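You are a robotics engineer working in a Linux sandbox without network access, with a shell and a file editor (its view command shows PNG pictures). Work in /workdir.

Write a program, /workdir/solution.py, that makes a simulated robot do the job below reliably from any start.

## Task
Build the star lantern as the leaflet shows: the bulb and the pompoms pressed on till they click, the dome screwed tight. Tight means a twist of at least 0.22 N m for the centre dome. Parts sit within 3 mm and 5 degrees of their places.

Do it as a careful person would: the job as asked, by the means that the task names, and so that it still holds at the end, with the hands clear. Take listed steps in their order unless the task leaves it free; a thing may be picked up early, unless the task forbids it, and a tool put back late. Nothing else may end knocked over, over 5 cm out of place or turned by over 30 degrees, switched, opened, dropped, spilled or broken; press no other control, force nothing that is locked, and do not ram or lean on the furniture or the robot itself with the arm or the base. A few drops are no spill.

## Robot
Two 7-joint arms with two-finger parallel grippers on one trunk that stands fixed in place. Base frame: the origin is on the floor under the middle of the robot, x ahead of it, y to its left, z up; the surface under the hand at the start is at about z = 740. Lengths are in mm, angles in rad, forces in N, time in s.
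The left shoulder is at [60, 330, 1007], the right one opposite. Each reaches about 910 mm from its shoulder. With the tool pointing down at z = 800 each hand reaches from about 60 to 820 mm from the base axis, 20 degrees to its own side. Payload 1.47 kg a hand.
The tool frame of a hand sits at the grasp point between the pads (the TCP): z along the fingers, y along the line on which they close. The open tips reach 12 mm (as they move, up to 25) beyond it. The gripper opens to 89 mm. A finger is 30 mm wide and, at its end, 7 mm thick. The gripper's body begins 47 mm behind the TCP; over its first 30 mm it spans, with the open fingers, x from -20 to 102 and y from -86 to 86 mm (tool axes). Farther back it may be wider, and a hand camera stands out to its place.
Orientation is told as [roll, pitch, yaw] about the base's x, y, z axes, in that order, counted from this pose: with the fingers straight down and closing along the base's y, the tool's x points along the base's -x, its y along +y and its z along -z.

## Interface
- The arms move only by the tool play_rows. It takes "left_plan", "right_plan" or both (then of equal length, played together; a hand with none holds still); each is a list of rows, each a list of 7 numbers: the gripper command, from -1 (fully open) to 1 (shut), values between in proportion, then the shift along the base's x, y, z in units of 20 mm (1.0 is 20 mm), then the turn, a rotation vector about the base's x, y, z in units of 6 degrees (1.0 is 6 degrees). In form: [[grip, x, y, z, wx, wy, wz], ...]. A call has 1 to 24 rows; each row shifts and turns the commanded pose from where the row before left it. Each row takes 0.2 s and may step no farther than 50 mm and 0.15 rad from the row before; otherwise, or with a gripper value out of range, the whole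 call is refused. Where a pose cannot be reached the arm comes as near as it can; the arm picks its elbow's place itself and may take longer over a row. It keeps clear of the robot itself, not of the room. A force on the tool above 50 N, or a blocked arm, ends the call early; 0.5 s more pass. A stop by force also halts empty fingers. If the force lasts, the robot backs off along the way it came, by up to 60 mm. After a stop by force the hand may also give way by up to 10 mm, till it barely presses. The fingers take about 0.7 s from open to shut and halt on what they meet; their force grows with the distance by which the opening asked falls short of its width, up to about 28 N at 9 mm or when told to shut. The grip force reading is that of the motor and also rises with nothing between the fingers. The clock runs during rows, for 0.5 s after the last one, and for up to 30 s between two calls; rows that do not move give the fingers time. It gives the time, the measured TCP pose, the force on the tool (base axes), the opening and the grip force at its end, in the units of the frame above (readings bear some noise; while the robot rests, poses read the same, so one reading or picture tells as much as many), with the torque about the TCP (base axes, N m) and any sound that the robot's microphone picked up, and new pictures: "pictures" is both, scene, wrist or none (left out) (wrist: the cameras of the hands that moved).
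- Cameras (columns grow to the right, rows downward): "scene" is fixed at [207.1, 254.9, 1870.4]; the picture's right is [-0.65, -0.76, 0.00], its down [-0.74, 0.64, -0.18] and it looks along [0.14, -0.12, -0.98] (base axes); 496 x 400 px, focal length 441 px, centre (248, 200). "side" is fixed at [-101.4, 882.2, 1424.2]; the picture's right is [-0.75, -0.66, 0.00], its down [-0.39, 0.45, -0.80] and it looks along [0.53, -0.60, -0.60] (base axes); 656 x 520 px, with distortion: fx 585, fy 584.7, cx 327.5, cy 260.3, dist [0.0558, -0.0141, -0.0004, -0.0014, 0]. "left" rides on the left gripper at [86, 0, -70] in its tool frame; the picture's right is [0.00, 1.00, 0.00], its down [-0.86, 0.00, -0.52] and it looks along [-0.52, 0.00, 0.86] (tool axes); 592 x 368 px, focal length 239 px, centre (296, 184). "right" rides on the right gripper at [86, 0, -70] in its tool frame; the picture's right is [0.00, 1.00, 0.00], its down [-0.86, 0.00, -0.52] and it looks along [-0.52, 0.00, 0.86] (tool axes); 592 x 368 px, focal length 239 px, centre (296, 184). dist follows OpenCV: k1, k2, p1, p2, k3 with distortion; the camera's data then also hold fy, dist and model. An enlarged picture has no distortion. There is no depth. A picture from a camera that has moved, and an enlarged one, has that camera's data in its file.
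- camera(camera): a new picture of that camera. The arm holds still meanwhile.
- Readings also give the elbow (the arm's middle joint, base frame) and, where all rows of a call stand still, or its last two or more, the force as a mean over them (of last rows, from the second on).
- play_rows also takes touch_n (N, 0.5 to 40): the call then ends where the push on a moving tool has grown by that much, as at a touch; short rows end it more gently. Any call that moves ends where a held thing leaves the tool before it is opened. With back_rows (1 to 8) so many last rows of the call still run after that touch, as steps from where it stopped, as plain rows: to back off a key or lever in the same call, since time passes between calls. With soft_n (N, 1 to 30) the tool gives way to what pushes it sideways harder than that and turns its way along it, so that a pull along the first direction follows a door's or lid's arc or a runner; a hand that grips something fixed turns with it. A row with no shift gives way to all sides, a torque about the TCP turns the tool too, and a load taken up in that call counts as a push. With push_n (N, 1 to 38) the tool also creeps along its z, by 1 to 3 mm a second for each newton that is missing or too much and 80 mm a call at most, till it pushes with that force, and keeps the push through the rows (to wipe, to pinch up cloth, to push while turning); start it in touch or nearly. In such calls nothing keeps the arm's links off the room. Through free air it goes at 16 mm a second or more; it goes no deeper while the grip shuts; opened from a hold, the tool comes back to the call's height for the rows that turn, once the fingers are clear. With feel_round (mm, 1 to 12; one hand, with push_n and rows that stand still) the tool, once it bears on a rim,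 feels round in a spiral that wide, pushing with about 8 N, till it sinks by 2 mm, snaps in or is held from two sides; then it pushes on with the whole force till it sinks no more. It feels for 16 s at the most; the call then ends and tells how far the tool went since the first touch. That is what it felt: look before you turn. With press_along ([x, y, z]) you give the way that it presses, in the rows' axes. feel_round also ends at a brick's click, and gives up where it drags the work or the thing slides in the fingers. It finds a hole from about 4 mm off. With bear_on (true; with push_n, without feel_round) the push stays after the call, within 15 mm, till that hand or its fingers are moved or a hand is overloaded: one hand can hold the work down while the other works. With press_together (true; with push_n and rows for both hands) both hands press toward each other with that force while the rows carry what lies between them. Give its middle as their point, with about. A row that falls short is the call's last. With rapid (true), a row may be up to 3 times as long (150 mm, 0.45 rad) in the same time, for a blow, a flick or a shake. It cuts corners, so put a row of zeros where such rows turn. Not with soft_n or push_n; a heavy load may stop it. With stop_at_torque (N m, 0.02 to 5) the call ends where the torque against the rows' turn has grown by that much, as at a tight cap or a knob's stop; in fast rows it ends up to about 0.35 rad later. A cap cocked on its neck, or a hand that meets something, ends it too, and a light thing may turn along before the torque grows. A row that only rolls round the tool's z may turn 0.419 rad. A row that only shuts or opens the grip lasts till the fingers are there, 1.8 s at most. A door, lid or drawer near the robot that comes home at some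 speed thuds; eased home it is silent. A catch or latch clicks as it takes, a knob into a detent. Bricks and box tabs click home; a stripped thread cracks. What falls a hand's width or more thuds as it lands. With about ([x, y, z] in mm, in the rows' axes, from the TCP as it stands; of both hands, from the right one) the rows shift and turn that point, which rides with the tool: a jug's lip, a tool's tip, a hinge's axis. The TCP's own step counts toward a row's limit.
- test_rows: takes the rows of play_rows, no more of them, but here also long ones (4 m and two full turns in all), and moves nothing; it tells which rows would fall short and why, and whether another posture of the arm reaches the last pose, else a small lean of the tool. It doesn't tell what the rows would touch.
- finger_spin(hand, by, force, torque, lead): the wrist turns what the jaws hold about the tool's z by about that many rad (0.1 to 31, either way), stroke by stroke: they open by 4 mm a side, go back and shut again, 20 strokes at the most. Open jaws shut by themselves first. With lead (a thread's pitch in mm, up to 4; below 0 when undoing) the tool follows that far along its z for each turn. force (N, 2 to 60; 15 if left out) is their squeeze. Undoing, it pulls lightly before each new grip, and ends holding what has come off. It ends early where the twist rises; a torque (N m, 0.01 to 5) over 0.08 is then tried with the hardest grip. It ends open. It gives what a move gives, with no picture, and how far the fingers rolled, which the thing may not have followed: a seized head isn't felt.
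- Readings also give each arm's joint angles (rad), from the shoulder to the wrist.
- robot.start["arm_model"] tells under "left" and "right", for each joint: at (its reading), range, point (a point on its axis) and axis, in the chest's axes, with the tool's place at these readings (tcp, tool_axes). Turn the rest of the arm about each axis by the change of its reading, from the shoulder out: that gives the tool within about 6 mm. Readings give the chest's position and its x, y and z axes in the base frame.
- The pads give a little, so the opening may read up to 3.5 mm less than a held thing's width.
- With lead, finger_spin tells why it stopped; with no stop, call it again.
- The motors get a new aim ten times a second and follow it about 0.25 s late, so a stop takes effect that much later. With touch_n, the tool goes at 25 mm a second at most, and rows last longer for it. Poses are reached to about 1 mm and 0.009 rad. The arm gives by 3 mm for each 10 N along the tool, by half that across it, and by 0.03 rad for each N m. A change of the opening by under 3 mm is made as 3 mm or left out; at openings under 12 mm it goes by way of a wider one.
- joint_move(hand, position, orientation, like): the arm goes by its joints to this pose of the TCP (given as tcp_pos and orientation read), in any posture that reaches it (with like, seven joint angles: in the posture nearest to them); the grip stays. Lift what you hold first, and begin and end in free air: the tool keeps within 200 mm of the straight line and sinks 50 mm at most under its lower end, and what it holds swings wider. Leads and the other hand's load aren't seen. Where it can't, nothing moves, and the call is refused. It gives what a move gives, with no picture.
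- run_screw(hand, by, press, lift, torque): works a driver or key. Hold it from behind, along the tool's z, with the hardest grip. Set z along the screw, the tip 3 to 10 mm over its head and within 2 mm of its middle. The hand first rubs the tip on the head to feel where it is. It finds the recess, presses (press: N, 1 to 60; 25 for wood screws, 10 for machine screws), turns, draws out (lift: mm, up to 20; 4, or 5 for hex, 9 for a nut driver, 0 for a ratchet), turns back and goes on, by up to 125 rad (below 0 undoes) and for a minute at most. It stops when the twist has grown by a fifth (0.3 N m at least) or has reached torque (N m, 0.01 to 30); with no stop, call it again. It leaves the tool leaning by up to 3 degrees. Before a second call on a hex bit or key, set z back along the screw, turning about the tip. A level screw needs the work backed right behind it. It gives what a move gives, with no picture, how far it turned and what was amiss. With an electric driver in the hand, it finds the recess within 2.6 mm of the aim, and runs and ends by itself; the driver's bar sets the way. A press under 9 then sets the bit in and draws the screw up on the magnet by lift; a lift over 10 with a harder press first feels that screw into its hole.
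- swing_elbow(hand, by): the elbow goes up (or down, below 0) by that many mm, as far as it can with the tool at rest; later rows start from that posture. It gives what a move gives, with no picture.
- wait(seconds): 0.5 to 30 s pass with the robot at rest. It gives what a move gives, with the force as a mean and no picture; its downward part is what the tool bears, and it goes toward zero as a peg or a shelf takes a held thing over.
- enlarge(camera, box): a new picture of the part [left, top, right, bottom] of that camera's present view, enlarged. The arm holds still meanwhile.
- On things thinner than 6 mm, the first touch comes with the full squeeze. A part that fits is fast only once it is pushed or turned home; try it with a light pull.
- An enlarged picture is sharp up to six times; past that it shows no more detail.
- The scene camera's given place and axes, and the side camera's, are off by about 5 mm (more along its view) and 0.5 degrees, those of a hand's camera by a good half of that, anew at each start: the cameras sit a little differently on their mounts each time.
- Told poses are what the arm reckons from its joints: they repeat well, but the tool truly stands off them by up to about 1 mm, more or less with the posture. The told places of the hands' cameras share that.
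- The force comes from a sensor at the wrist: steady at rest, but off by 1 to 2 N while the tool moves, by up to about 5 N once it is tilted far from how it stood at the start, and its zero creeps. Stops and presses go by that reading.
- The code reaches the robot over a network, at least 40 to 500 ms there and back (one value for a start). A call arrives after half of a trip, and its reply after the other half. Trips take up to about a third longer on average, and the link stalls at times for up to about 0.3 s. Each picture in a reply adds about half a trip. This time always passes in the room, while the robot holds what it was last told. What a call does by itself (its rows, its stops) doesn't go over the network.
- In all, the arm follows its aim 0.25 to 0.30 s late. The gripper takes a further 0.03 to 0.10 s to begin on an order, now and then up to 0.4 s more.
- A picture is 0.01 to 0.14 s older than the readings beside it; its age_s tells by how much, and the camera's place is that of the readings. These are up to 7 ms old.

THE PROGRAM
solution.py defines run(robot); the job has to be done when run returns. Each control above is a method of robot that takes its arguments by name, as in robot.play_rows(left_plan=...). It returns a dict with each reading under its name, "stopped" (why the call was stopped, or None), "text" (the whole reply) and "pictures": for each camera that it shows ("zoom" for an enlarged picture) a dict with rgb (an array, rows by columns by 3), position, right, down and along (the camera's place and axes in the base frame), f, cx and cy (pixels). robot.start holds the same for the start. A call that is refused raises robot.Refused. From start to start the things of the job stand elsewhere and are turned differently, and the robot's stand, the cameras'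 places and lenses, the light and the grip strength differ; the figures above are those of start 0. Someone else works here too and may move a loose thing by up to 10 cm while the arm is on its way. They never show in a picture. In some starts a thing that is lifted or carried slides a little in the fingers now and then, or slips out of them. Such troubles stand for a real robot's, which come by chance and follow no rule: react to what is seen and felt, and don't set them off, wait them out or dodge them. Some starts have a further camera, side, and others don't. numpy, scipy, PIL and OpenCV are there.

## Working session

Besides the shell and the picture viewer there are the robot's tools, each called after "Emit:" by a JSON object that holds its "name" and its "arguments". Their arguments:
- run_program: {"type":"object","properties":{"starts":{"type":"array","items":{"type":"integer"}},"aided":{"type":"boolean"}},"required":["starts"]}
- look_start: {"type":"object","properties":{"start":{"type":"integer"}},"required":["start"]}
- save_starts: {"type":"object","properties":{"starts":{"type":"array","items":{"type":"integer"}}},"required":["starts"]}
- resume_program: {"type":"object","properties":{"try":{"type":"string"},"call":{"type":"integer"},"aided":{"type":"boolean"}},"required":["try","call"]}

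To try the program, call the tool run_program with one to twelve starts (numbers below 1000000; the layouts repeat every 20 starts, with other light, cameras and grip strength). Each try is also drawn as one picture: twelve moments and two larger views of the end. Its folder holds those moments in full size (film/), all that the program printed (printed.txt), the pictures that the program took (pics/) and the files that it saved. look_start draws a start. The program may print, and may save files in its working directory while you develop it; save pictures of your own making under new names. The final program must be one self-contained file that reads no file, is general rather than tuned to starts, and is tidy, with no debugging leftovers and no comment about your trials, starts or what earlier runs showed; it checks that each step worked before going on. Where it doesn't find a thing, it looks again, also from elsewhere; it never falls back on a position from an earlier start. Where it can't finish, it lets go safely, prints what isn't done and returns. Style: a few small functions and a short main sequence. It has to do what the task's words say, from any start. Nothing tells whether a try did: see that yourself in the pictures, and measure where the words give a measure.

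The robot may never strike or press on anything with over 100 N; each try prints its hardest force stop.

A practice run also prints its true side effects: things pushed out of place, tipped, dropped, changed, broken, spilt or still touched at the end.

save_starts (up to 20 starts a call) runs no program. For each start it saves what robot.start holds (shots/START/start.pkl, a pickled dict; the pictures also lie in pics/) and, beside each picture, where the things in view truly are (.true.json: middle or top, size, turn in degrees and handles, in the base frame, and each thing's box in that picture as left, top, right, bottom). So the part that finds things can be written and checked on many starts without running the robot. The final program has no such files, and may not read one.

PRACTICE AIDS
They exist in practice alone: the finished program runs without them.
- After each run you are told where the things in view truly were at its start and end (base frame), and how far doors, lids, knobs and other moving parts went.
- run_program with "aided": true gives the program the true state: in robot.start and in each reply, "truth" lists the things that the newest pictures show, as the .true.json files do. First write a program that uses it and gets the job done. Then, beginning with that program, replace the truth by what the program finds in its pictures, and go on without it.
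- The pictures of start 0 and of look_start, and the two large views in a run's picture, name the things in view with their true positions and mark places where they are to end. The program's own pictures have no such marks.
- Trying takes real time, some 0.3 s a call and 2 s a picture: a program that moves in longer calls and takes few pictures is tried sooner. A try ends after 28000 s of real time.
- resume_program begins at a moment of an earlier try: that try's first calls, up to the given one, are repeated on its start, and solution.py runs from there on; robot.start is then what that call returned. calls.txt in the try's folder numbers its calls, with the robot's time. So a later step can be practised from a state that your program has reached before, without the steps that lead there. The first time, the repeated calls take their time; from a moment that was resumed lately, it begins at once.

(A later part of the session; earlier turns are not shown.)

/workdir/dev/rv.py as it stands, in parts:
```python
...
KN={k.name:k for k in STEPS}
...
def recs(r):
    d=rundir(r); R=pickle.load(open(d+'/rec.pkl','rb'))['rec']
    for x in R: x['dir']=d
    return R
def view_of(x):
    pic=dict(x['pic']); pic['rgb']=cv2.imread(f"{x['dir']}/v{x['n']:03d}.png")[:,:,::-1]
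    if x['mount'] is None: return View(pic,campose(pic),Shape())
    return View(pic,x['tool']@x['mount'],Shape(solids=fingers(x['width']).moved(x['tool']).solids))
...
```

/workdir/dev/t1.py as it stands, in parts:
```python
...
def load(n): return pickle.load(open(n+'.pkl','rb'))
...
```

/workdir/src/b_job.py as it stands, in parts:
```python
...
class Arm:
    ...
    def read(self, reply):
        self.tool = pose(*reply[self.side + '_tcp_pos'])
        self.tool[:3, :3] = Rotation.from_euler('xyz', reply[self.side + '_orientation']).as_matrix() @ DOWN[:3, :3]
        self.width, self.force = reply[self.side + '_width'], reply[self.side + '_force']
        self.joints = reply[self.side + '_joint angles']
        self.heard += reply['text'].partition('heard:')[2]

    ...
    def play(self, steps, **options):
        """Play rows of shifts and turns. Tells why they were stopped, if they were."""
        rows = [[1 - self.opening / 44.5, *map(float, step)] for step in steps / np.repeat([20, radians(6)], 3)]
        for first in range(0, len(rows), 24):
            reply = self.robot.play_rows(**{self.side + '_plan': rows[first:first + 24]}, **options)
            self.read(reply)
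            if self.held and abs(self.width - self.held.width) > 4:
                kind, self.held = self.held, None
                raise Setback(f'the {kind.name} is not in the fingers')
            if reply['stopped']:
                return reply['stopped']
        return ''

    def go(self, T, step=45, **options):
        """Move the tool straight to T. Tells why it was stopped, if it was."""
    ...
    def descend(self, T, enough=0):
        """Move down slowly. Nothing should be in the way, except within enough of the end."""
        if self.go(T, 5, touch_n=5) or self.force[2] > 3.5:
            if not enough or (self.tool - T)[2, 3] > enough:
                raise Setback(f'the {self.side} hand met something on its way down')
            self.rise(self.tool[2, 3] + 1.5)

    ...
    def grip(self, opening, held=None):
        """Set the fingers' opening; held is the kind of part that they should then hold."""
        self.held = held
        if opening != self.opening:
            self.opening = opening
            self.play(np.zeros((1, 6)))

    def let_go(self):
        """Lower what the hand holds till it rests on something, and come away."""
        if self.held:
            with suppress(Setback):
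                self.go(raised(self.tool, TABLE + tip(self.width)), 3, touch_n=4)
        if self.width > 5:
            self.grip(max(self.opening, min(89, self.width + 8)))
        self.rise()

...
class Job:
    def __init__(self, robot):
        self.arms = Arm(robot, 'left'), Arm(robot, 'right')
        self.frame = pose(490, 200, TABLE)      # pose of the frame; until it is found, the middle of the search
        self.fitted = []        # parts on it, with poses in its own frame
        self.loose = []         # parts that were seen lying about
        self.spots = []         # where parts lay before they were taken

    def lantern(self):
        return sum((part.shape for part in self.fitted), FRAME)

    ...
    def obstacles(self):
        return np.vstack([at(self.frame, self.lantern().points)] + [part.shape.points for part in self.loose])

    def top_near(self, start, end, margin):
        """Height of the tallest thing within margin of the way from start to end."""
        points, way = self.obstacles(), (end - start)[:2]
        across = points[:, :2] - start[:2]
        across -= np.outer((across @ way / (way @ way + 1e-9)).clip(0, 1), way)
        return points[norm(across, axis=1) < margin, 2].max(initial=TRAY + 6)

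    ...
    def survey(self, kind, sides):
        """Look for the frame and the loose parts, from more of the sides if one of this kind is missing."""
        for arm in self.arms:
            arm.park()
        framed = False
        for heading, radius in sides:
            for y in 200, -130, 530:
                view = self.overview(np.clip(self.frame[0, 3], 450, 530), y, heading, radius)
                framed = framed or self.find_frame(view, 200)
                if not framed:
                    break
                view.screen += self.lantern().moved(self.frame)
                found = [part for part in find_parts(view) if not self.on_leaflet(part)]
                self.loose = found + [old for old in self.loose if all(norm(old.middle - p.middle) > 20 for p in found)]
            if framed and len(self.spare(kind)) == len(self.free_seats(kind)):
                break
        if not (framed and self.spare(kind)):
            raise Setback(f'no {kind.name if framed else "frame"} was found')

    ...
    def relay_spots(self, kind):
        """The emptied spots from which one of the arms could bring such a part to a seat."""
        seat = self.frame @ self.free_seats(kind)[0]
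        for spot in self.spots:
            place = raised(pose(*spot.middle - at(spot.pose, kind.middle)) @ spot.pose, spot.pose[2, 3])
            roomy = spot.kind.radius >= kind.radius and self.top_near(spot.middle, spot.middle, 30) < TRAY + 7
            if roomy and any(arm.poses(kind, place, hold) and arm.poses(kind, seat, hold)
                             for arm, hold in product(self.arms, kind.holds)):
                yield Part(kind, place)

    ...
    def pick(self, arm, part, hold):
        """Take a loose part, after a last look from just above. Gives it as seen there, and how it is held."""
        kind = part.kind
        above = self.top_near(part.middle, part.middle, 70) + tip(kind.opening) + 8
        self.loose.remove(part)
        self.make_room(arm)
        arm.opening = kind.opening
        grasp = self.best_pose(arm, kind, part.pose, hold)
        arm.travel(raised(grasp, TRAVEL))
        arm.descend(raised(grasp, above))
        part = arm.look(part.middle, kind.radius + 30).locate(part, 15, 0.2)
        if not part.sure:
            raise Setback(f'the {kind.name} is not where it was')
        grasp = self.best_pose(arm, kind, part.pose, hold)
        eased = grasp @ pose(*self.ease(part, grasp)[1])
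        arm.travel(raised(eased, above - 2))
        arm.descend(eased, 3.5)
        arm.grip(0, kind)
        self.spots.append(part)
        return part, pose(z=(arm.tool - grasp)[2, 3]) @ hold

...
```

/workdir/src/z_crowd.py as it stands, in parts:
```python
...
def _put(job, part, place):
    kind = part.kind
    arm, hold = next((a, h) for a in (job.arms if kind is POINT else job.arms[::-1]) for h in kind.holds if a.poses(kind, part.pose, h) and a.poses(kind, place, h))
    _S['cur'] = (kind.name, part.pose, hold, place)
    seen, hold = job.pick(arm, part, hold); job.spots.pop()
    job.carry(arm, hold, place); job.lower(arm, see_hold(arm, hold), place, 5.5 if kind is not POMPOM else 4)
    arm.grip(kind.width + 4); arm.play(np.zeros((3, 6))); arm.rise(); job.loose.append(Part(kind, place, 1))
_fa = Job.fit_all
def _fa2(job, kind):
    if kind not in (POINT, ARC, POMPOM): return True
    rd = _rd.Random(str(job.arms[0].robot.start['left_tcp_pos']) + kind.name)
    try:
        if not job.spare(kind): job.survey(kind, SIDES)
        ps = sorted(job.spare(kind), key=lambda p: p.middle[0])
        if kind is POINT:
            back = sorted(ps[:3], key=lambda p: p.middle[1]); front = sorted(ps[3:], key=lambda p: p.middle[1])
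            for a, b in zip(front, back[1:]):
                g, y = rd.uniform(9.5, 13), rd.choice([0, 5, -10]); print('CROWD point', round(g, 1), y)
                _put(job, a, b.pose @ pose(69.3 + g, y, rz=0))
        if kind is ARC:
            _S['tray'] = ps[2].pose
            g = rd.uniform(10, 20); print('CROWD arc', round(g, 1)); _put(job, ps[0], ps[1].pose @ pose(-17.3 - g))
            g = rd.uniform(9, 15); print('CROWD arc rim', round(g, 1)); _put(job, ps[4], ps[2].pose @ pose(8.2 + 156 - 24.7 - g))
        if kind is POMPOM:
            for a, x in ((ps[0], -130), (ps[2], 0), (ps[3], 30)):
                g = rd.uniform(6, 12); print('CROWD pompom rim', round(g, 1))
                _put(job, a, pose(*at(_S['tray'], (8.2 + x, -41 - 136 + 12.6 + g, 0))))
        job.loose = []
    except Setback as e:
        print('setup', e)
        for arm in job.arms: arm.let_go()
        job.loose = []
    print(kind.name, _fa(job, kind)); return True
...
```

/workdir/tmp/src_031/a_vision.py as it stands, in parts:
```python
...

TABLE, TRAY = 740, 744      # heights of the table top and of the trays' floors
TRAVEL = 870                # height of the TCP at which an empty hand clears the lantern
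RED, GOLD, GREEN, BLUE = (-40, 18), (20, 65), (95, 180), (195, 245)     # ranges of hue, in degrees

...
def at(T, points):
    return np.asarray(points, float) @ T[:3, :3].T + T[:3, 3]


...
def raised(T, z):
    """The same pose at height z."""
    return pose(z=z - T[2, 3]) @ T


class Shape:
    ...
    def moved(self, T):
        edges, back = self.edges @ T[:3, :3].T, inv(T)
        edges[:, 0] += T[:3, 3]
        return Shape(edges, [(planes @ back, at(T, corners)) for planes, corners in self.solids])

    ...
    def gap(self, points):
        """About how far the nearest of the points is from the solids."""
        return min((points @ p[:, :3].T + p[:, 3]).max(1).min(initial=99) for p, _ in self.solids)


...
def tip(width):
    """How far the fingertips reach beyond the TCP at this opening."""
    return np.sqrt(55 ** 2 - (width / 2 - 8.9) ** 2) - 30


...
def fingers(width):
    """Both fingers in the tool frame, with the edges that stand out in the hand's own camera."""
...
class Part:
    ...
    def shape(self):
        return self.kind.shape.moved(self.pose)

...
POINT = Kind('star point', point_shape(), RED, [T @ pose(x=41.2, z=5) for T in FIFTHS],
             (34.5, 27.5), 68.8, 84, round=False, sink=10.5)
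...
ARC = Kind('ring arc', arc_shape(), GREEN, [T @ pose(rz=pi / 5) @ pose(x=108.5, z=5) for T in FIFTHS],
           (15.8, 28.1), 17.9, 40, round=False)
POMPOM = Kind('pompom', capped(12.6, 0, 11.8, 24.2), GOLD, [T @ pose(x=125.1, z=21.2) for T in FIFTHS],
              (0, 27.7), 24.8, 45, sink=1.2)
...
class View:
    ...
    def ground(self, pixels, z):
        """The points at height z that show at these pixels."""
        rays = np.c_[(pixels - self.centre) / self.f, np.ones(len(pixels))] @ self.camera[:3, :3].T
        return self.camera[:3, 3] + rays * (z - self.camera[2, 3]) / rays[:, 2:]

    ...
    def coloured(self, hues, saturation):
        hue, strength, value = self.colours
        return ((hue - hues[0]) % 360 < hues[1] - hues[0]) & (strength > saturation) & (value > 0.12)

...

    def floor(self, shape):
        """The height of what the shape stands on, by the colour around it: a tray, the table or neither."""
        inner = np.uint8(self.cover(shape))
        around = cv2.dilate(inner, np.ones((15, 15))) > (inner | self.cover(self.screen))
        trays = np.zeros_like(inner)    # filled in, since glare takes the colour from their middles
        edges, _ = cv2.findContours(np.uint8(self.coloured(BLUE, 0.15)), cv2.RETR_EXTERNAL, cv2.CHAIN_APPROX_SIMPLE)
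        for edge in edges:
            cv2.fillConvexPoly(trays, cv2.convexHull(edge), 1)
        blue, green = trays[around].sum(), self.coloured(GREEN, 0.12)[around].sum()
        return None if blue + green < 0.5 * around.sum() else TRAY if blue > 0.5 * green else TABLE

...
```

```bash
cd /workdir; python3 - <<'E'
def edit(p,pairs):
    s=open(p).read()
    for a,b in pairs:
        assert s.count(a)==1,(s.count(a),a); s=s.replace(a,b)
    open(p,'w').write(s)
edit('src/a_vision.py',[
("""TABLE, TRAY = 740, 744      # heights of the table top and of the trays' floors
TRAVEL = 870                # height of the TCP at which an empty hand clears the lantern
""","""TABLE, TRAY, RIM = 740, 744, 751    # heights of the table top, and of the trays' floors and rims
TRAVEL = 870                        # height of the TCP at which an empty hand clears the lantern
"""),
('''    def floor(self, shape):
''','''    def trays(self):
        """The pixels of the trays, filled in since glare takes the colour from their middles."""
        mask = np.zeros(self.rgb.shape[:2], np.uint8)
        edges, _ = cv2.findContours(np.uint8(self.coloured(BLUE, 0.15)), cv2.RETR_EXTERNAL, cv2.CHAIN_APPROX_SIMPLE)
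        for edge in edges:
            cv2.fillConvexPoly(mask, cv2.convexHull(edge), 1)
        return mask

    def rims(self):
        """Points on the trays' rims and just outside them: a finger that came down there would catch the tray."""
        trays = self.trays()
        table = np.uint8(self.coloured(GREEN, 0.12) > trays)
        band = cv2.dilate(trays, np.ones((25, 25))) & cv2.dilate(table, np.ones((7, 7)))
        return self.ground(2 * np.argwhere(band[::2, ::2])[:, ::-1], RIM)

    def floor(self, shape):
'''),
('''        trays = np.zeros_like(inner)    # filled in, since glare takes the colour from their middles
        edges, _ = cv2.findContours(np.uint8(self.coloured(BLUE, 0.15)), cv2.RETR_EXTERNAL, cv2.CHAIN_APPROX_SIMPLE)
        for edge in edges:
            cv2.fillConvexPoly(trays, cv2.convexHull(edge), 1)
        blue, green = trays[around].sum(),''','''        blue, green = self.trays()[around].sum(),'''),
])
edit('src/b_job.py',[
("abs(self.width - self.held.width) > 4:","abs(self.width - self.held.width) > 2.5:"),
("f'the {kind.name} is not in the fingers'","f'the {kind.name} is not properly in the fingers'"),
('''        if self.held:
            with suppress(Setback):
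                self.go(raised(self.tool, TABLE + tip(self.width)), 3, touch_n=4)
        if self.width > 5:
            self.grip(''','''        self.held = None
        if self.opening == 0 and self.width > 5:
            self.go(raised(self.tool, TABLE + tip(self.width)), 3, touch_n=4)
        if self.width > 5:
            self.grip('''),
('''        self.spots = []         # where parts lay before they were taken
''','''        self.spots = []         # where parts lay before they were taken
        self.rims = []          # points on the trays' rims, from each view of the last survey
'''),
('''        return np.vstack([at(self.frame, self.lantern().points)] + [part.shape.points for part in self.loose])
''','''        parts = [part.shape.points for part in self.loose]
        return np.vstack([at(self.frame, self.lantern().points), *parts, *self.rims])
'''),
("max(initial=TRAY + 6)","max(initial=RIM)"),
("30) < TRAY + 7","30) < RIM + 1"),
('''        framed = False
''','''        framed, self.rims = False, []
'''),
('''                view.screen += self.lantern().moved(self.frame)
''','''                view.screen += self.lantern().moved(self.frame)
                self.rims.append(view.rims())
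'''),
("arm.descend(eased, 3.5)","arm.descend(eased, 4.5)"),
])
E
./build.sh z_debug.py z_crowd.py; cd dev; cat > t14.py <<'E'
from rv import *
class Rb: pass
rb=Rb(); rb.start=pickle.load(open('/workdir/shots/18/start.pkl','rb'))
ims=[]
for d in sorted(glob.glob('/workdir/runs/02[01]_*')+glob.glob('/workdir/runs/030_*')+glob.glob('/workdir/runs/032_*')):
    try: R=recs(d.split('/')[-1])
    except Exception: continue
    j=Job(rb); first=next((x for x in R if x['by']=='pick'),None)
    if first is None: continue
    for x in R:
        if x['n']>=first['n']: break
        if x['mount'] is not None and x['by']!='calibrate': j.rims.append(view_of(x).rims())
    j.frame=first['frame']; j.loose=[Part(KN[n],T,1) for n,T in first['loose']]
    rims=np.vstack(j.rims)
    near=min((norm(rims[:,None,:2]-p.shape.points[::25,:2],axis=2).min(),p.kind.name) for p in j.loose)
    gaps=min((fingers(p.kind.opening).gap(at(p.kind.holds[0]@inv(p.pose),rims)),p.kind.name) for p in j.loose if p.kind in (ARC,POMPOM,POINT))
    print(d.split('/')[-1],len(j.rims),len(rims),'nearest %.1f %s'%near,'gap %.1f %s'%gaps)
    im=np.full((450,260,3),255,np.uint8)
    for pts,c in ((rims,(0,0,255)),(np.vstack([p.shape.points for p in j.loose]),(0,0,0))):
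        u=((pts[:,0]-220)/2.2).astype(int).clip(0,259); v=((780-pts[:,1])/2.6).astype(int).clip(0,449); im[v,u]=c
    ims.append(im)
cv2.imwrite('../tmp/m.png',np.vstack([np.hstack(ims[i:i+6]) for i in (0,6)]))
E
python3 t14.py
```

```text
952 ../dev/sol.py
020_start0 3 12584 nearest 9.1 halo disc gap 6.2 ring arc
020_start1 3 11995 nearest 0.1 ring arc gap 6.2 ring arc
020_start11 3 11861 nearest 10.3 halo disc gap 6.2 ring arc
020_start14 3 11399 nearest 0.3 ring arc gap 6.2 ring arc
020_start16 3 12098 nearest 8.0 halo disc gap 6.2 ring arc
020_start17 3 12550 nearest 9.2 halo disc gap 6.2 ring arc
020_start18 3 13276 nearest 8.9 halo disc gap 6.2 ring arc
020_start4 3 12808 nearest 10.9 halo disc gap 6.2 ring arc
020_start5 3 12921 nearest 8.0 halo disc gap 6.2 ring arc
020_start6 3 12980 nearest 9.7 halo disc gap 6.2 ring arc
020_start7 3 12721 nearest 9.5 halo disc gap 6.2 ring arc
020_start9 3 12082 nearest 0.2 ring arc gap 6.2 ring arc
021_start22 3 13120 nearest 8.4 halo disc gap 6.2 ring arc
021_start23 3 13546 nearest 11.2 halo disc gap 6.2 ring arc
021_start24 3 12700 nearest 7.2 halo disc gap 6.2 ring arc
021_start27 3 12673 nearest 8.8 halo disc gap 6.2 ring arc
021_start28 3 12958 nearest 9.5 halo disc gap 6.2 ring arc
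021_start30 3 12971 nearest 8.9 halo disc gap 6.2 ring arc
021_start32 3 12964 nearest 8.5 halo disc gap 4.7 pompom
021_start33 3 12177 nearest 2.9 halo disc gap 6.2 ring arc
021_start35 3 12435 nearest 0.1 ring arc gap -0.8 ring arc
021_start38 3 13259 nearest 11.1 halo disc gap 6.2 ring arc
021_start39 3 12864 nearest 9.0 halo disc gap 6.2 ring arc
021_start41 3 12053 nearest 9.5 halo disc gap 5.4 pompom
032_start42 3 13354 nearest 8.4 halo disc gap 6.2 ring arc
032_start43 3 13452 nearest 9.3 halo disc gap 6.2 ring arc
032_start44 3 12893 nearest 11.1 halo disc gap 6.2 ring arc
032_start46 3 12897 nearest 9.6 halo disc gap 6.2 ring arc
```

View /workdir/tmp/m.png

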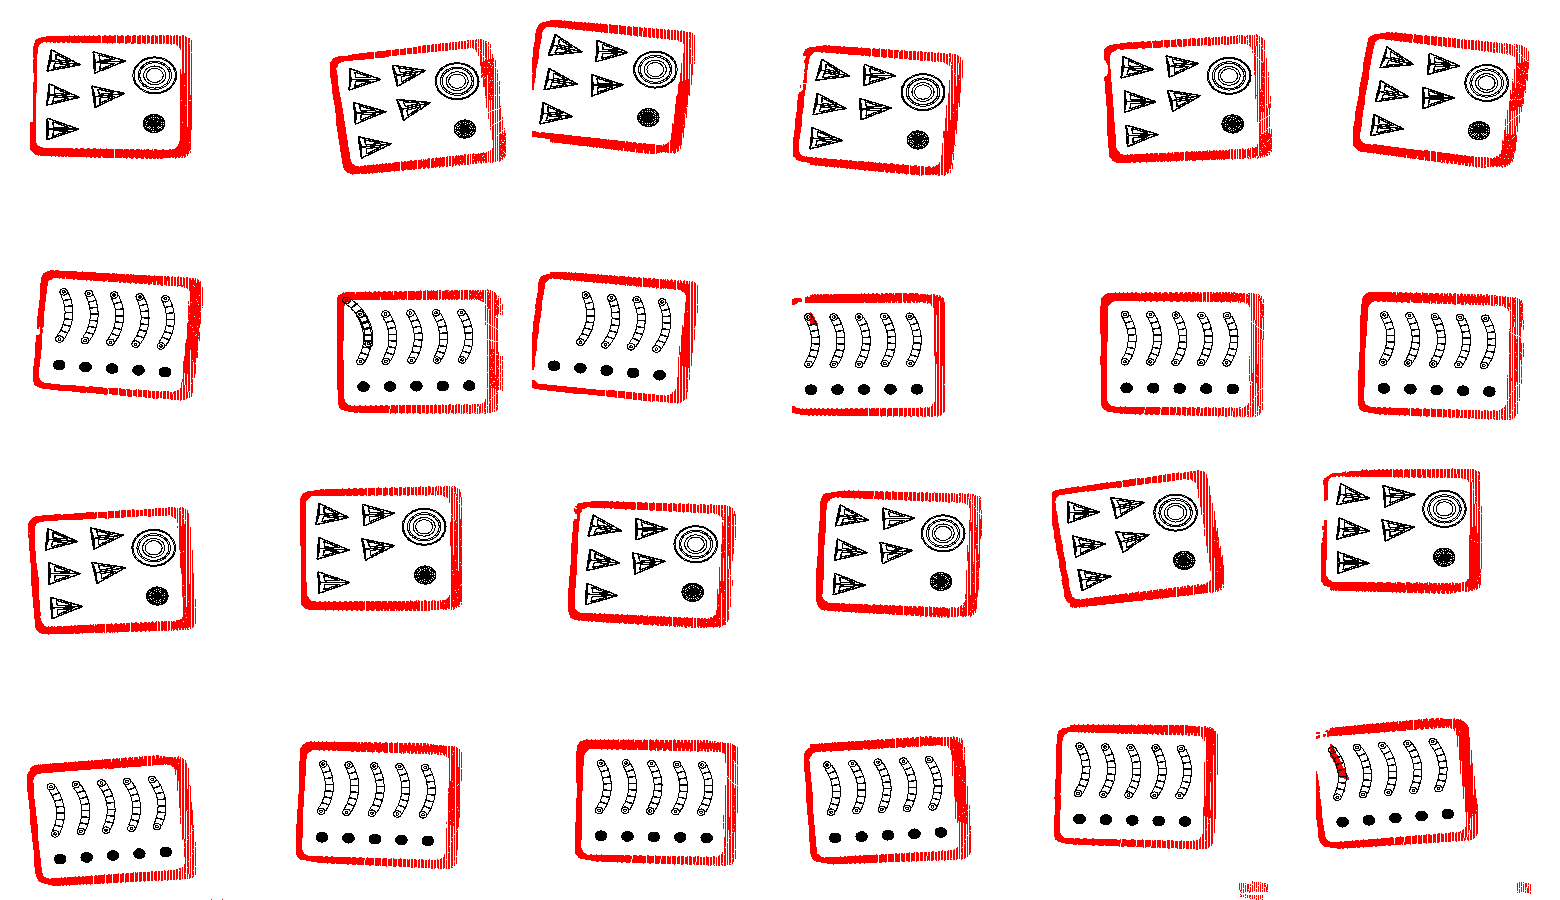

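```bash
cd /workdir; python3 - <<'E'
p='src/a_vision.py'; s=open(p).read()
a='''        trays = self.trays()
        table = np.uint8(self.coloured(GREEN, 0.12) > trays)
        band = cv2.dilate(trays, np.ones((25, 25))) & cv2.dilate(table, np.ones((7, 7)))
'''
b='''        trays, broad = self.trays(), np.ones((25, 25))
        table = cv2.morphologyEx(np.uint8(self.coloured(GREEN, 0.12) > trays), cv2.MORPH_OPEN, broad)
        band = cv2.dilate(trays, broad) & cv2.dilate(table, np.ones((7, 7)))
'''
assert a in s; open(p,'w').write(s.replace(a,b))
E
./build.sh z_debug.py z_crowd.py; cd dev; python3 t14.py | awk '{printf "%s %s %s %s | ", $1,$3,$5,$(NF-2) $(NF-1)} END{print ""}'
```

```text
952 ../dev/sol.py
020_start0 10501 9.1 6.2ring | 020_start1 11511 0.1 6.2ring | 020_start11 11274 10.3 6.2ring | 020_start14 9610 8.8 6.2ring | 020_start16 11483 8.0 6.2ring | 020_start17 12136 9.2 6.2ring | 020_start18 12654 8.9 6.2ring | 020_start4 12248 10.9 6.2ring | 020_start5 12096 8.0 6.2ring | 020_start6 12352 9.7 6.2ring | 020_start7 12214 9.5 6.2ring | 020_start9 9827 8.8 6.2ring | 021_start22 12364 8.4 6.2ring | 021_start23 12133 11.2 6.2ring | 021_start24 12089 7.2 6.2ring | 021_start27 12206 8.8 6.2ring | 021_start28 12476 9.5 6.2ring | 021_start30 12584 8.9 6.2ring | 021_start32 12156 8.5 gap4.7 | 021_start33 11606 2.9 6.2ring | 021_start35 11576 1.4 6.2ring | 021_start38 12503 11.1 6.2ring | 021_start39 11858 9.0 6.2ring | 021_start41 11514 9.5 gap5.4 | 032_start42 12752 8.4 6.2ring | 032_start43 12065 9.3 6.2ring | 032_start44 11921 11.1 6.2ring | 032_start46 12138 9.6 6.2ring | 
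```

View /workdir/tmp/m.png

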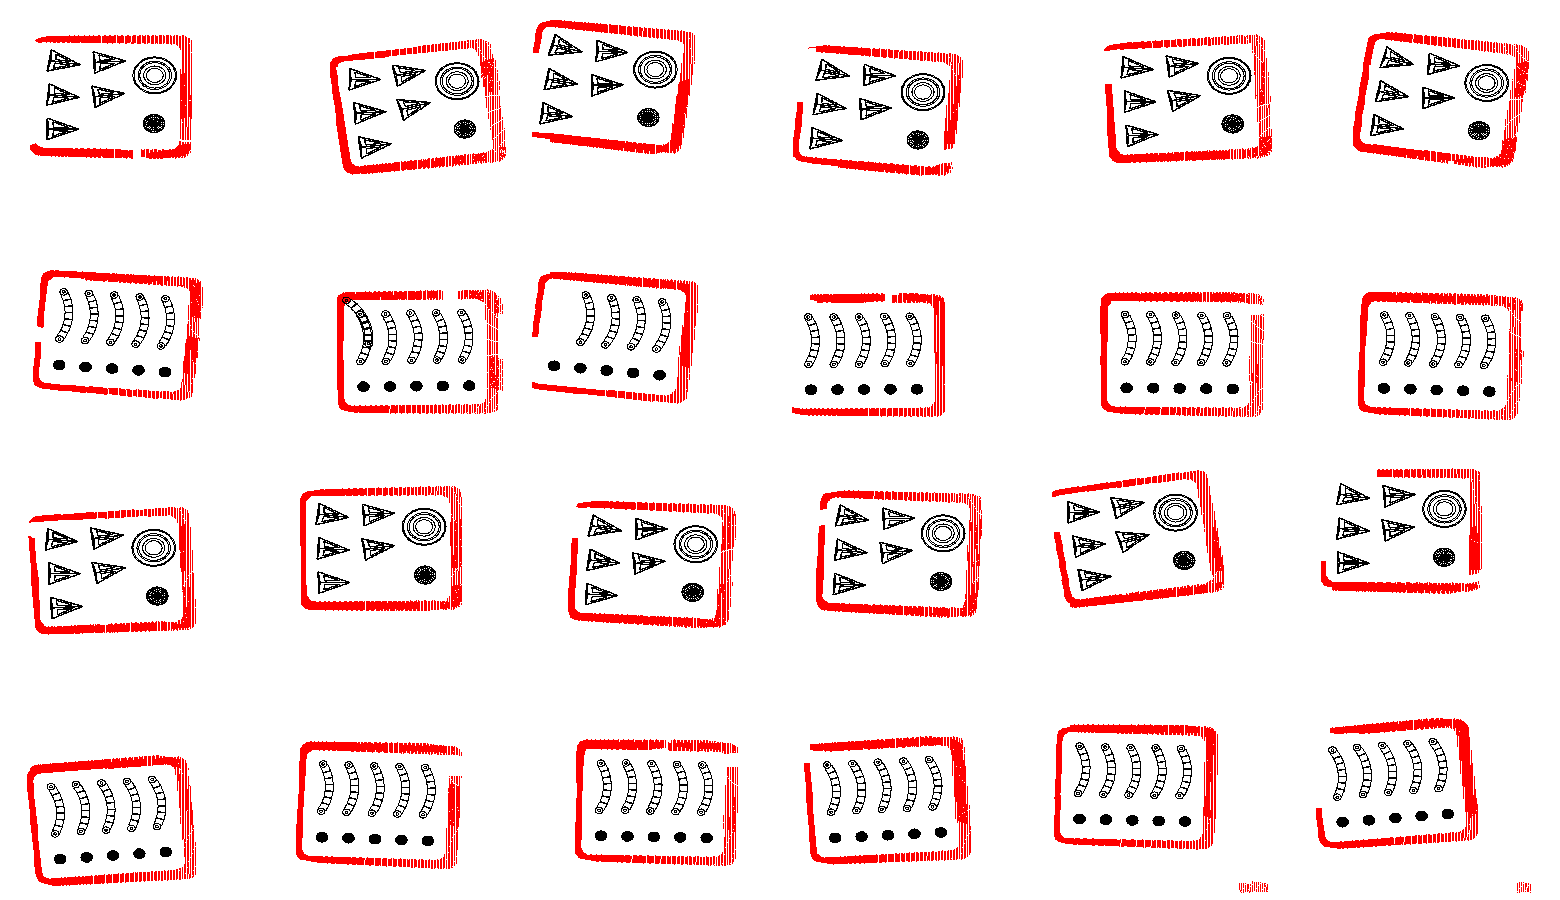

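```bash
cd /workdir; python3 - <<'E'
p='src/a_vision.py'; s=open(p).read()
b='''        trays, broad = self.trays(), np.ones((25, 25))
        table = cv2.morphologyEx(np.uint8(self.coloured(GREEN, 0.12) > trays), cv2.MORPH_OPEN, broad)
        band = cv2.dilate(trays, broad) & cv2.dilate(table, np.ones((7, 7)))
'''
c='''        trays = self.trays()
        _, labels = cv2.connectedComponents(np.uint8(self.coloured(GREEN, 0.12) > trays))
        table = np.uint8((labels > 0) & (np.bincount(labels.ravel())[labels] > 3000))
        band = cv2.dilate(trays, np.ones((25, 25))) & cv2.dilate(table, np.ones((7, 7)))
'''
assert b in s; open(p,'w').write(s.replace(b,c))
E
./build.sh z_debug.py z_crowd.py; cd dev; python3 t14.py | awk '{printf "%s %s %s %s | ", $1,$3,$5,$(NF-2) $(NF-1)} END{print ""}'; python3 -c "
import cv2; im=cv2.imread('../tmp/m.png'); cv2.imwrite('../tmp/m.png',cv2.resize(im,None,fx=.6,fy=.6,interpolation=cv2.INTER_AREA))"
```

```text
953 ../dev/sol.py
020_start0 12260 9.1 6.2ring | 020_start1 11433 0.1 6.2ring | 020_start11 11826 10.3 6.2ring | 020_start14 10988 8.8 6.2ring | 020_start16 11346 8.0 6.2ring | 020_start17 11839 9.2 6.2ring | 020_start18 13259 8.9 6.2ring | 020_start4 12808 10.9 6.2ring | 020_start5 12276 8.0 6.2ring | 020_start6 12980 9.7 6.2ring | 020_start7 12678 9.5 6.2ring | 020_start9 11187 8.8 6.2ring | 021_start22 13098 8.4 6.2ring | 021_start23 13409 11.2 6.2ring | 021_start24 12700 7.2 6.2ring | 021_start27 12661 8.8 6.2ring | 021_start28 12699 9.5 6.2ring | 021_start30 12615 8.9 6.2ring | 021_start32 12964 8.5 gap4.7 | 021_start33 11606 8.3 6.2ring | 021_start35 11415 1.4 6.2ring | 021_start38 13201 11.1 6.2ring | 021_start39 12195 9.0 6.2ring | 021_start41 11478 9.5 gap6.4 | 032_start42 13084 8.4 6.2ring | 032_start43 13429 9.3 6.2ring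 | 032_start44 12861 11.1 6.2ring | 032_start46 12894 9.6 6.2ring | 
```

View /workdir/tmp/m.png

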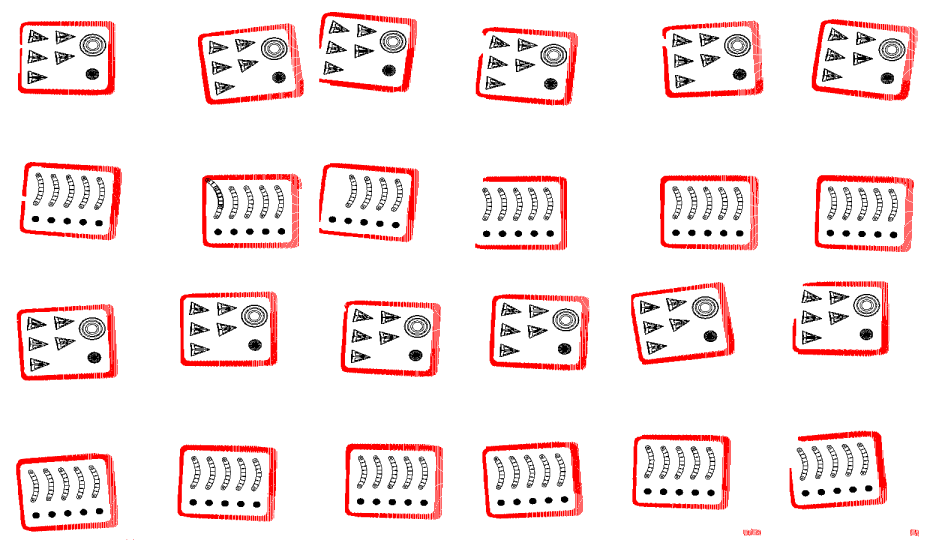

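```bash
cd /workdir; sed -i 's/g = rd.uniform(9, 15); print(.CROWD arc rim/g = rd.uniform(3, 11); print('"'"'CROWD arc rim/; s/g = rd.uniform(6, 12); print/g = rd.uniform(3, 9); print/; s/place, 5.5 if kind is not POMPOM else 4)/place, 5.5)/; s/arm.grip(kind.width + 4); arm.play/arm.grip(kind.width + 5); arm.play/' src/z_crowd.py; grep -n "uniform\|5.5" src/z_crowd.py | cut -c1-150; ./build.sh z_debug.py z_crowd.py
```

```text
11:    job.carry(arm, hold, place); job.lower(arm, see_hold(arm, hold), place, 5.5)
23:                g, y = rd.uniform(9.5, 13), rd.choice([0, 5, -10]); print('CROWD point', round(g, 1), y)
27:            g = rd.uniform(10, 20); print('CROWD arc', round(g, 1)); _put(job, ps[0], ps[1].pose @ pose(-17.3 - g))
28:            g = rd.uniform(3, 11); print('CROWD arc rim', round(g, 1)); _put(job, ps[4], ps[2].pose @ pose(8.2 + 156 - 24.7 - g))
31:                g = rd.uniform(3, 9); print('CROWD pompom rim', round(g, 1))
953 ../dev/sol.py
```

Emit:
{"name": "run_program", "arguments": {"starts": [43,47,48,49], "aided": true}}

```text
start 43: the program ran to its end; ended at 1610 s after 670 calls; force stops 0; side effects: none; picture: runs/033_start43/film.png
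truly, at the start (base frame, mm): lantern frame middle [485.0, 229.0, 768.0], turned -93.0 degrees; star point middle [367.0, 646.0, 757.0], turned -16.0 degrees; ring arc middle [357.0, -50.0, 752.0], turned 3.0 degrees; star point middle [355.0, 560.0, 757.0], turned -12.0 degrees; ring arc middle [412.0, -47.0, 752.0], turned 3.0 degrees; star point middle [342.0, 474.0, 757.0], turned -8.0 degrees; ring arc middle [468.0, -45.0, 752.0], turned 3.0 degrees; star point middle [466.0, 635.0, 757.0], turned -4.0 degrees; ring arc middle [524.0, -42.0, 752.0], turned 3.0 degrees; star point middle [454.0, 549.0, 757.0], turned 0.0 degrees; ring arc middle [580.0, -40.0, 752.0], turned 3.0 degrees; halo disc middle [560.0, 587.0, 751.0], turned -98.0 degrees; pompom middle [359.0, -178.0, 756.0], turned -87.0 degrees; pompom middle [417.0, -175.0, 756.0], turned -87.0 degrees; pompom middle [475.0, -172.0, 756.0], turned -87.0 degrees; pompom middle [533.0, -170.0, 756.0], turned -87.0 degrees
truly, at the end (base frame, mm): lantern frame middle [487.0, 231.0, 768.0], turned -93.0 degrees; star point middle [421.0, 278.0, 758.0], turned 141.0 degrees; ring arc middle [438.0, 122.0, 753.0], turned -111.0 degrees; star point middle [416.0, 190.0, 758.0], turned -147.0 degrees; ring arc middle [363.0, 237.0, 753.0], turned 177.0 degrees; star point middle [506.0, 302.0, 758.0], turned 69.0 degrees; ring arc middle [577.0, 295.0, 753.0], turned 33.0 degrees; star point middle [554.0, 228.0, 758.0], turned -3.0 degrees; ring arc middle [448.0, 344.0, 753.0], turned 105.0 degrees; star point middle [499.0, 158.0, 758.0], turned -75.0 degrees; ring arc middle [570.0, 158.0, 753.0], turned -39.0 degrees; halo disc middle [560.0, 587.0, 751.0], turned -98.0 degrees; pompom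 middle [382.0, 310.0, 773.0], turned -52.0 degrees; pompom middle [523.0, 348.0, 773.0], turned -62.0 degrees; pompom middle [472.0, -204.0, 756.0], turned -148.0 degrees; pompom middle [503.0, -207.0, 756.0], turned -27.0 degrees
CROWD point 10.5 -10
CROWD point 12.3 -10
star point True
CROWD arc 11.2
CROWD arc rim 5.2
the left hand met something on its way down
the left hand met something on its way down
the left hand met something on its way down
ring arc True
CROWD pompom rim 4.7
CROWD pompom rim 6.7
CROWD pompom rim 3.2
the left hand met something on its way down
the left hand met something on its way down
the left hand met something on its way down
the left hand met something on its way down
the left hand met something on its way down
pompom False
Not fitted: 1 x bulb, 1 x halo disc, 1 x dome, 2 x pompom

start 47: the program ran to its end; ended at 1104 s after 487 calls; force stops 0; side effects: none; picture: runs/033_start47/film.png
truly, at the start (base frame, mm): lantern frame middle [420.0, 231.0, 768.0], turned -91.0 degrees; star point middle [317.0, 617.0, 757.0], turned 0.0 degrees; ring arc middle [314.0, -51.0, 752.0], turned -2.0 degrees; star point middle [330.0, 531.0, 757.0], turned 4.0 degrees; ring arc middle [370.0, -52.0, 752.0], turned -2.0 degrees; star point middle [342.0, 445.0, 757.0], turned 8.0 degrees; ring arc middle [426.0, -54.0, 752.0], turned -2.0 degrees; star point middle [416.0, 634.0, 757.0], turned 12.0 degrees; ring arc middle [482.0, -55.0, 752.0], turned -2.0 degrees; star point middle [428.0, 548.0, 757.0], turned 16.0 degrees; ring arc middle [538.0, -57.0, 752.0], turned -2.0 degrees; halo disc middle [519.0, 614.0, 751.0], turned -82.0 degrees; pompom middle [308.0, -179.0, 756.0], turned -92.0 degrees; pompom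 middle [366.0, -180.0, 756.0], turned -92.0 degrees; pompom middle [424.0, -182.0, 756.0], turned -92.0 degrees; pompom middle [482.0, -183.0, 756.0], turned -92.0 degrees
truly, at the end (base frame, mm): lantern frame middle [445.0, 208.0, 768.0], turned -84.0 degrees; star point middle [371.0, 245.0, 758.0], turned 150.0 degrees; ring arc middle [538.0, 149.0, 753.0], turned -30.0 degrees; star point middle [381.0, 157.0, 758.0], turned -138.0 degrees; ring arc middle [321.0, 195.0, 753.0], turned -174.0 degrees; star point middle [453.0, 282.0, 758.0], turned 78.0 degrees; ring arc middle [524.0, 286.0, 753.0], turned 42.0 degrees; star point middle [511.0, 215.0, 758.0], turned 6.0 degrees; ring arc middle [390.0, 314.0, 753.0], turned 114.0 degrees; star point middle [468.0, 139.0, 758.0], turned -66.0 degrees; ring arc middle [413.0, 93.0, 753.0], turned -102.0 degrees; halo disc middle [519.0, 614.0, 751.0], turned -82.0 degrees; pompom middle [290.0, -208.0, 756.0], turned -91.0 degrees; pompom middle [366.0, -180.0, 756.0], turned -92.0 degrees; pompom middle [418.0, -213.0, 756.0], turned -153.0 degrees; pompom middle [303.0, 272.0, 752.0], turned 91.0 degrees
CROWD point 10.7 -10
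CROWD point 11.6 0
star point True
CROWD arc 18.6
CROWD arc rim 10.0
ring arc True
CROWD pompom rim 5.2
CROWD pompom rim 4.7
CROWD pompom rim 5.9
the pompom is not where it was
the pompom is not where it was
the pompom is not where it was
the pompom is not where it was
the pompom did not click
pompom False
Not fitted: 1 x bulb, 1 x halo disc, 1 x dome, 4 x pompom

start 48: the program ran to its end; ended at 1017 s after 472 calls; force stops 0; side effects: none; picture: runs/033_start48/film.png
truly, at the start (base frame, mm): lantern frame middle [566.0, 117.0, 768.0], turned -98.0 degrees; star point middle [420.0, 517.0, 757.0], turned -1.0 degrees; ring arc middle [404.0, -158.0, 752.0], turned 2.0 degrees; star point middle [430.0, 430.0, 757.0], turned 3.0 degrees; ring arc middle [460.0, -156.0, 752.0], turned 2.0 degrees; star point middle [441.0, 344.0, 757.0], turned 7.0 degrees; ring arc middle [516.0, -155.0, 752.0], turned 2.0 degrees; star point middle [519.0, 532.0, 757.0], turned 11.0 degrees; ring arc middle [572.0, -153.0, 752.0], turned 2.0 degrees; star point middle [529.0, 446.0, 757.0], turned 15.0 degrees; ring arc middle [628.0, -151.0, 752.0], turned 2.0 degrees; halo disc middle [621.0, 510.0, 751.0], turned -83.0 degrees; pompom middle [405.0, -286.0, 756.0], turned -88.0 degrees; pompom middle [463.0, -284.0, 756.0], turned -88.0 degrees; pompom middle [521.0, -283.0, 756.0], turned -88.0 degrees; pompom middle [579.0, -281.0, 756.0], turned -88.0 degrees
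truly, at the end (base frame, mm): lantern frame middle [564.0, 120.0, 768.0], turned -97.0 degrees; star point middle [491.0, 84.0, 758.0], turned -151.0 degrees; ring arc middle [642.0, 41.0, 753.0], turned -43.0 degrees; star point middle [502.0, 172.0, 758.0], turned 137.0 degrees; ring arc middle [659.0, 177.0, 753.0], turned 29.0 degrees; star point middle [588.0, 189.0, 758.0], turned 65.0 degrees; ring arc middle [534.0, 235.0, 753.0], turned 101.0 degrees; star point middle [571.0, 47.0, 758.0], turned -79.0 degrees; ring arc middle [507.0, 15.0, 753.0], turned -115.0 degrees; star point middle [631.0, 111.0, 758.0], turned -7.0 degrees; ring arc middle [440.0, 135.0, 753.0], turned 173.0 degrees; halo disc middle [621.0, 510.0, 751.0], turned -83.0 degrees; pompom middle [465.0, 206.0, 773.0], turned -58.0 degrees; pompom middle [447.0, 60.0, 773.0], turned -104.0 degrees; pompom middle [681.0, 105.0, 773.0], turned 8.0 degrees; pompom middle [609.0, 234.0, 773.0], turned 8.0 degrees
CROWD point 12.3 0
CROWD point 12.0 0
star point True
CROWD arc 15.5
CROWD arc rim 6.5
ring arc True
CROWD pompom rim 5.4
CROWD pompom rim 8.7
CROWD pompom rim 7.7
pompom True
Not fitted: 1 x bulb, 1 x halo disc, 1 x dome

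start 49: the program ran to its end; ended at 800 s after 426 calls; force stops 0; side effects: none; picture: runs/033_start49/film.png
truly, at the start (base frame, mm): lantern frame middle [465.0, 235.0, 768.0], turned -89.0 degrees; star point middle [340.0, 661.0, 757.0], turned -9.0 degrees; ring arc middle [305.0, -57.0, 752.0], turned 5.0 degrees; star point middle [339.0, 574.0, 757.0], turned -5.0 degrees; ring arc middle [361.0, -52.0, 752.0], turned 5.0 degrees; star point middle [337.0, 487.0, 757.0], turned -1.0 degrees; ring arc middle [417.0, -47.0, 752.0], turned 5.0 degrees; star point middle [440.0, 663.0, 757.0], turned 3.0 degrees; ring arc middle [473.0, -42.0, 752.0], turned 5.0 degrees; star point middle [439.0, 576.0, 757.0], turned 7.0 degrees; ring arc middle [528.0, -37.0, 752.0], turned 5.0 degrees; halo disc middle [539.0, 627.0, 751.0], turned -91.0 degrees; pompom middle [314.0, -185.0, 756.0], turned -85.0 degrees; pompom middle [372.0, -180.0, 756.0], turned -85.0 degrees; pompom middle [429.0, -174.0, 756.0], turned -85.0 degrees; pompom middle [487.0, -169.0, 756.0], turned -85.0 degrees
truly, at the end (base frame, mm): lantern frame middle [466.0, 236.0, 768.0], turned -89.0 degrees; star point middle [399.0, 191.0, 758.0], turned -143.0 degrees; ring arc middle [425.0, 124.0, 753.0], turned -107.0 degrees; star point middle [397.0, 279.0, 758.0], turned 145.0 degrees; ring arc middle [342.0, 234.0, 753.0], turned -179.0 degrees; star point middle [481.0, 308.0, 758.0], turned 73.0 degrees; ring arc middle [552.0, 307.0, 753.0], turned 37.0 degrees; star point middle [483.0, 165.0, 758.0], turned -71.0 degrees; ring arc middle [420.0, 346.0, 753.0], turned 109.0 degrees; star point middle [534.0, 237.0, 758.0], turned 1.0 degrees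; ring arc middle [554.0, 169.0, 753.0], turned -35.0 degrees; halo disc middle [539.0, 627.0, 751.0], turned -91.0 degrees; pompom middle [356.0, 308.0, 773.0], turned -59.0 degrees; pompom middle [500.0, 118.0, 773.0], turned -111.0 degrees; pompom middle [359.0, 161.0, 773.0], turned -155.0 degrees; pompom middle [584.0, 239.0, 773.0], turned -143.0 degrees
CROWD point 11.9 0
CROWD point 10.9 5
star point True
CROWD arc 11.3
CROWD arc rim 9.1
ring arc True
CROWD pompom rim 7.3
CROWD pompom rim 8.1
CROWD pompom rim 3.5
pompom True
Not fitted: 1 x bulb, 1 x halo disc, 1 x dome
```

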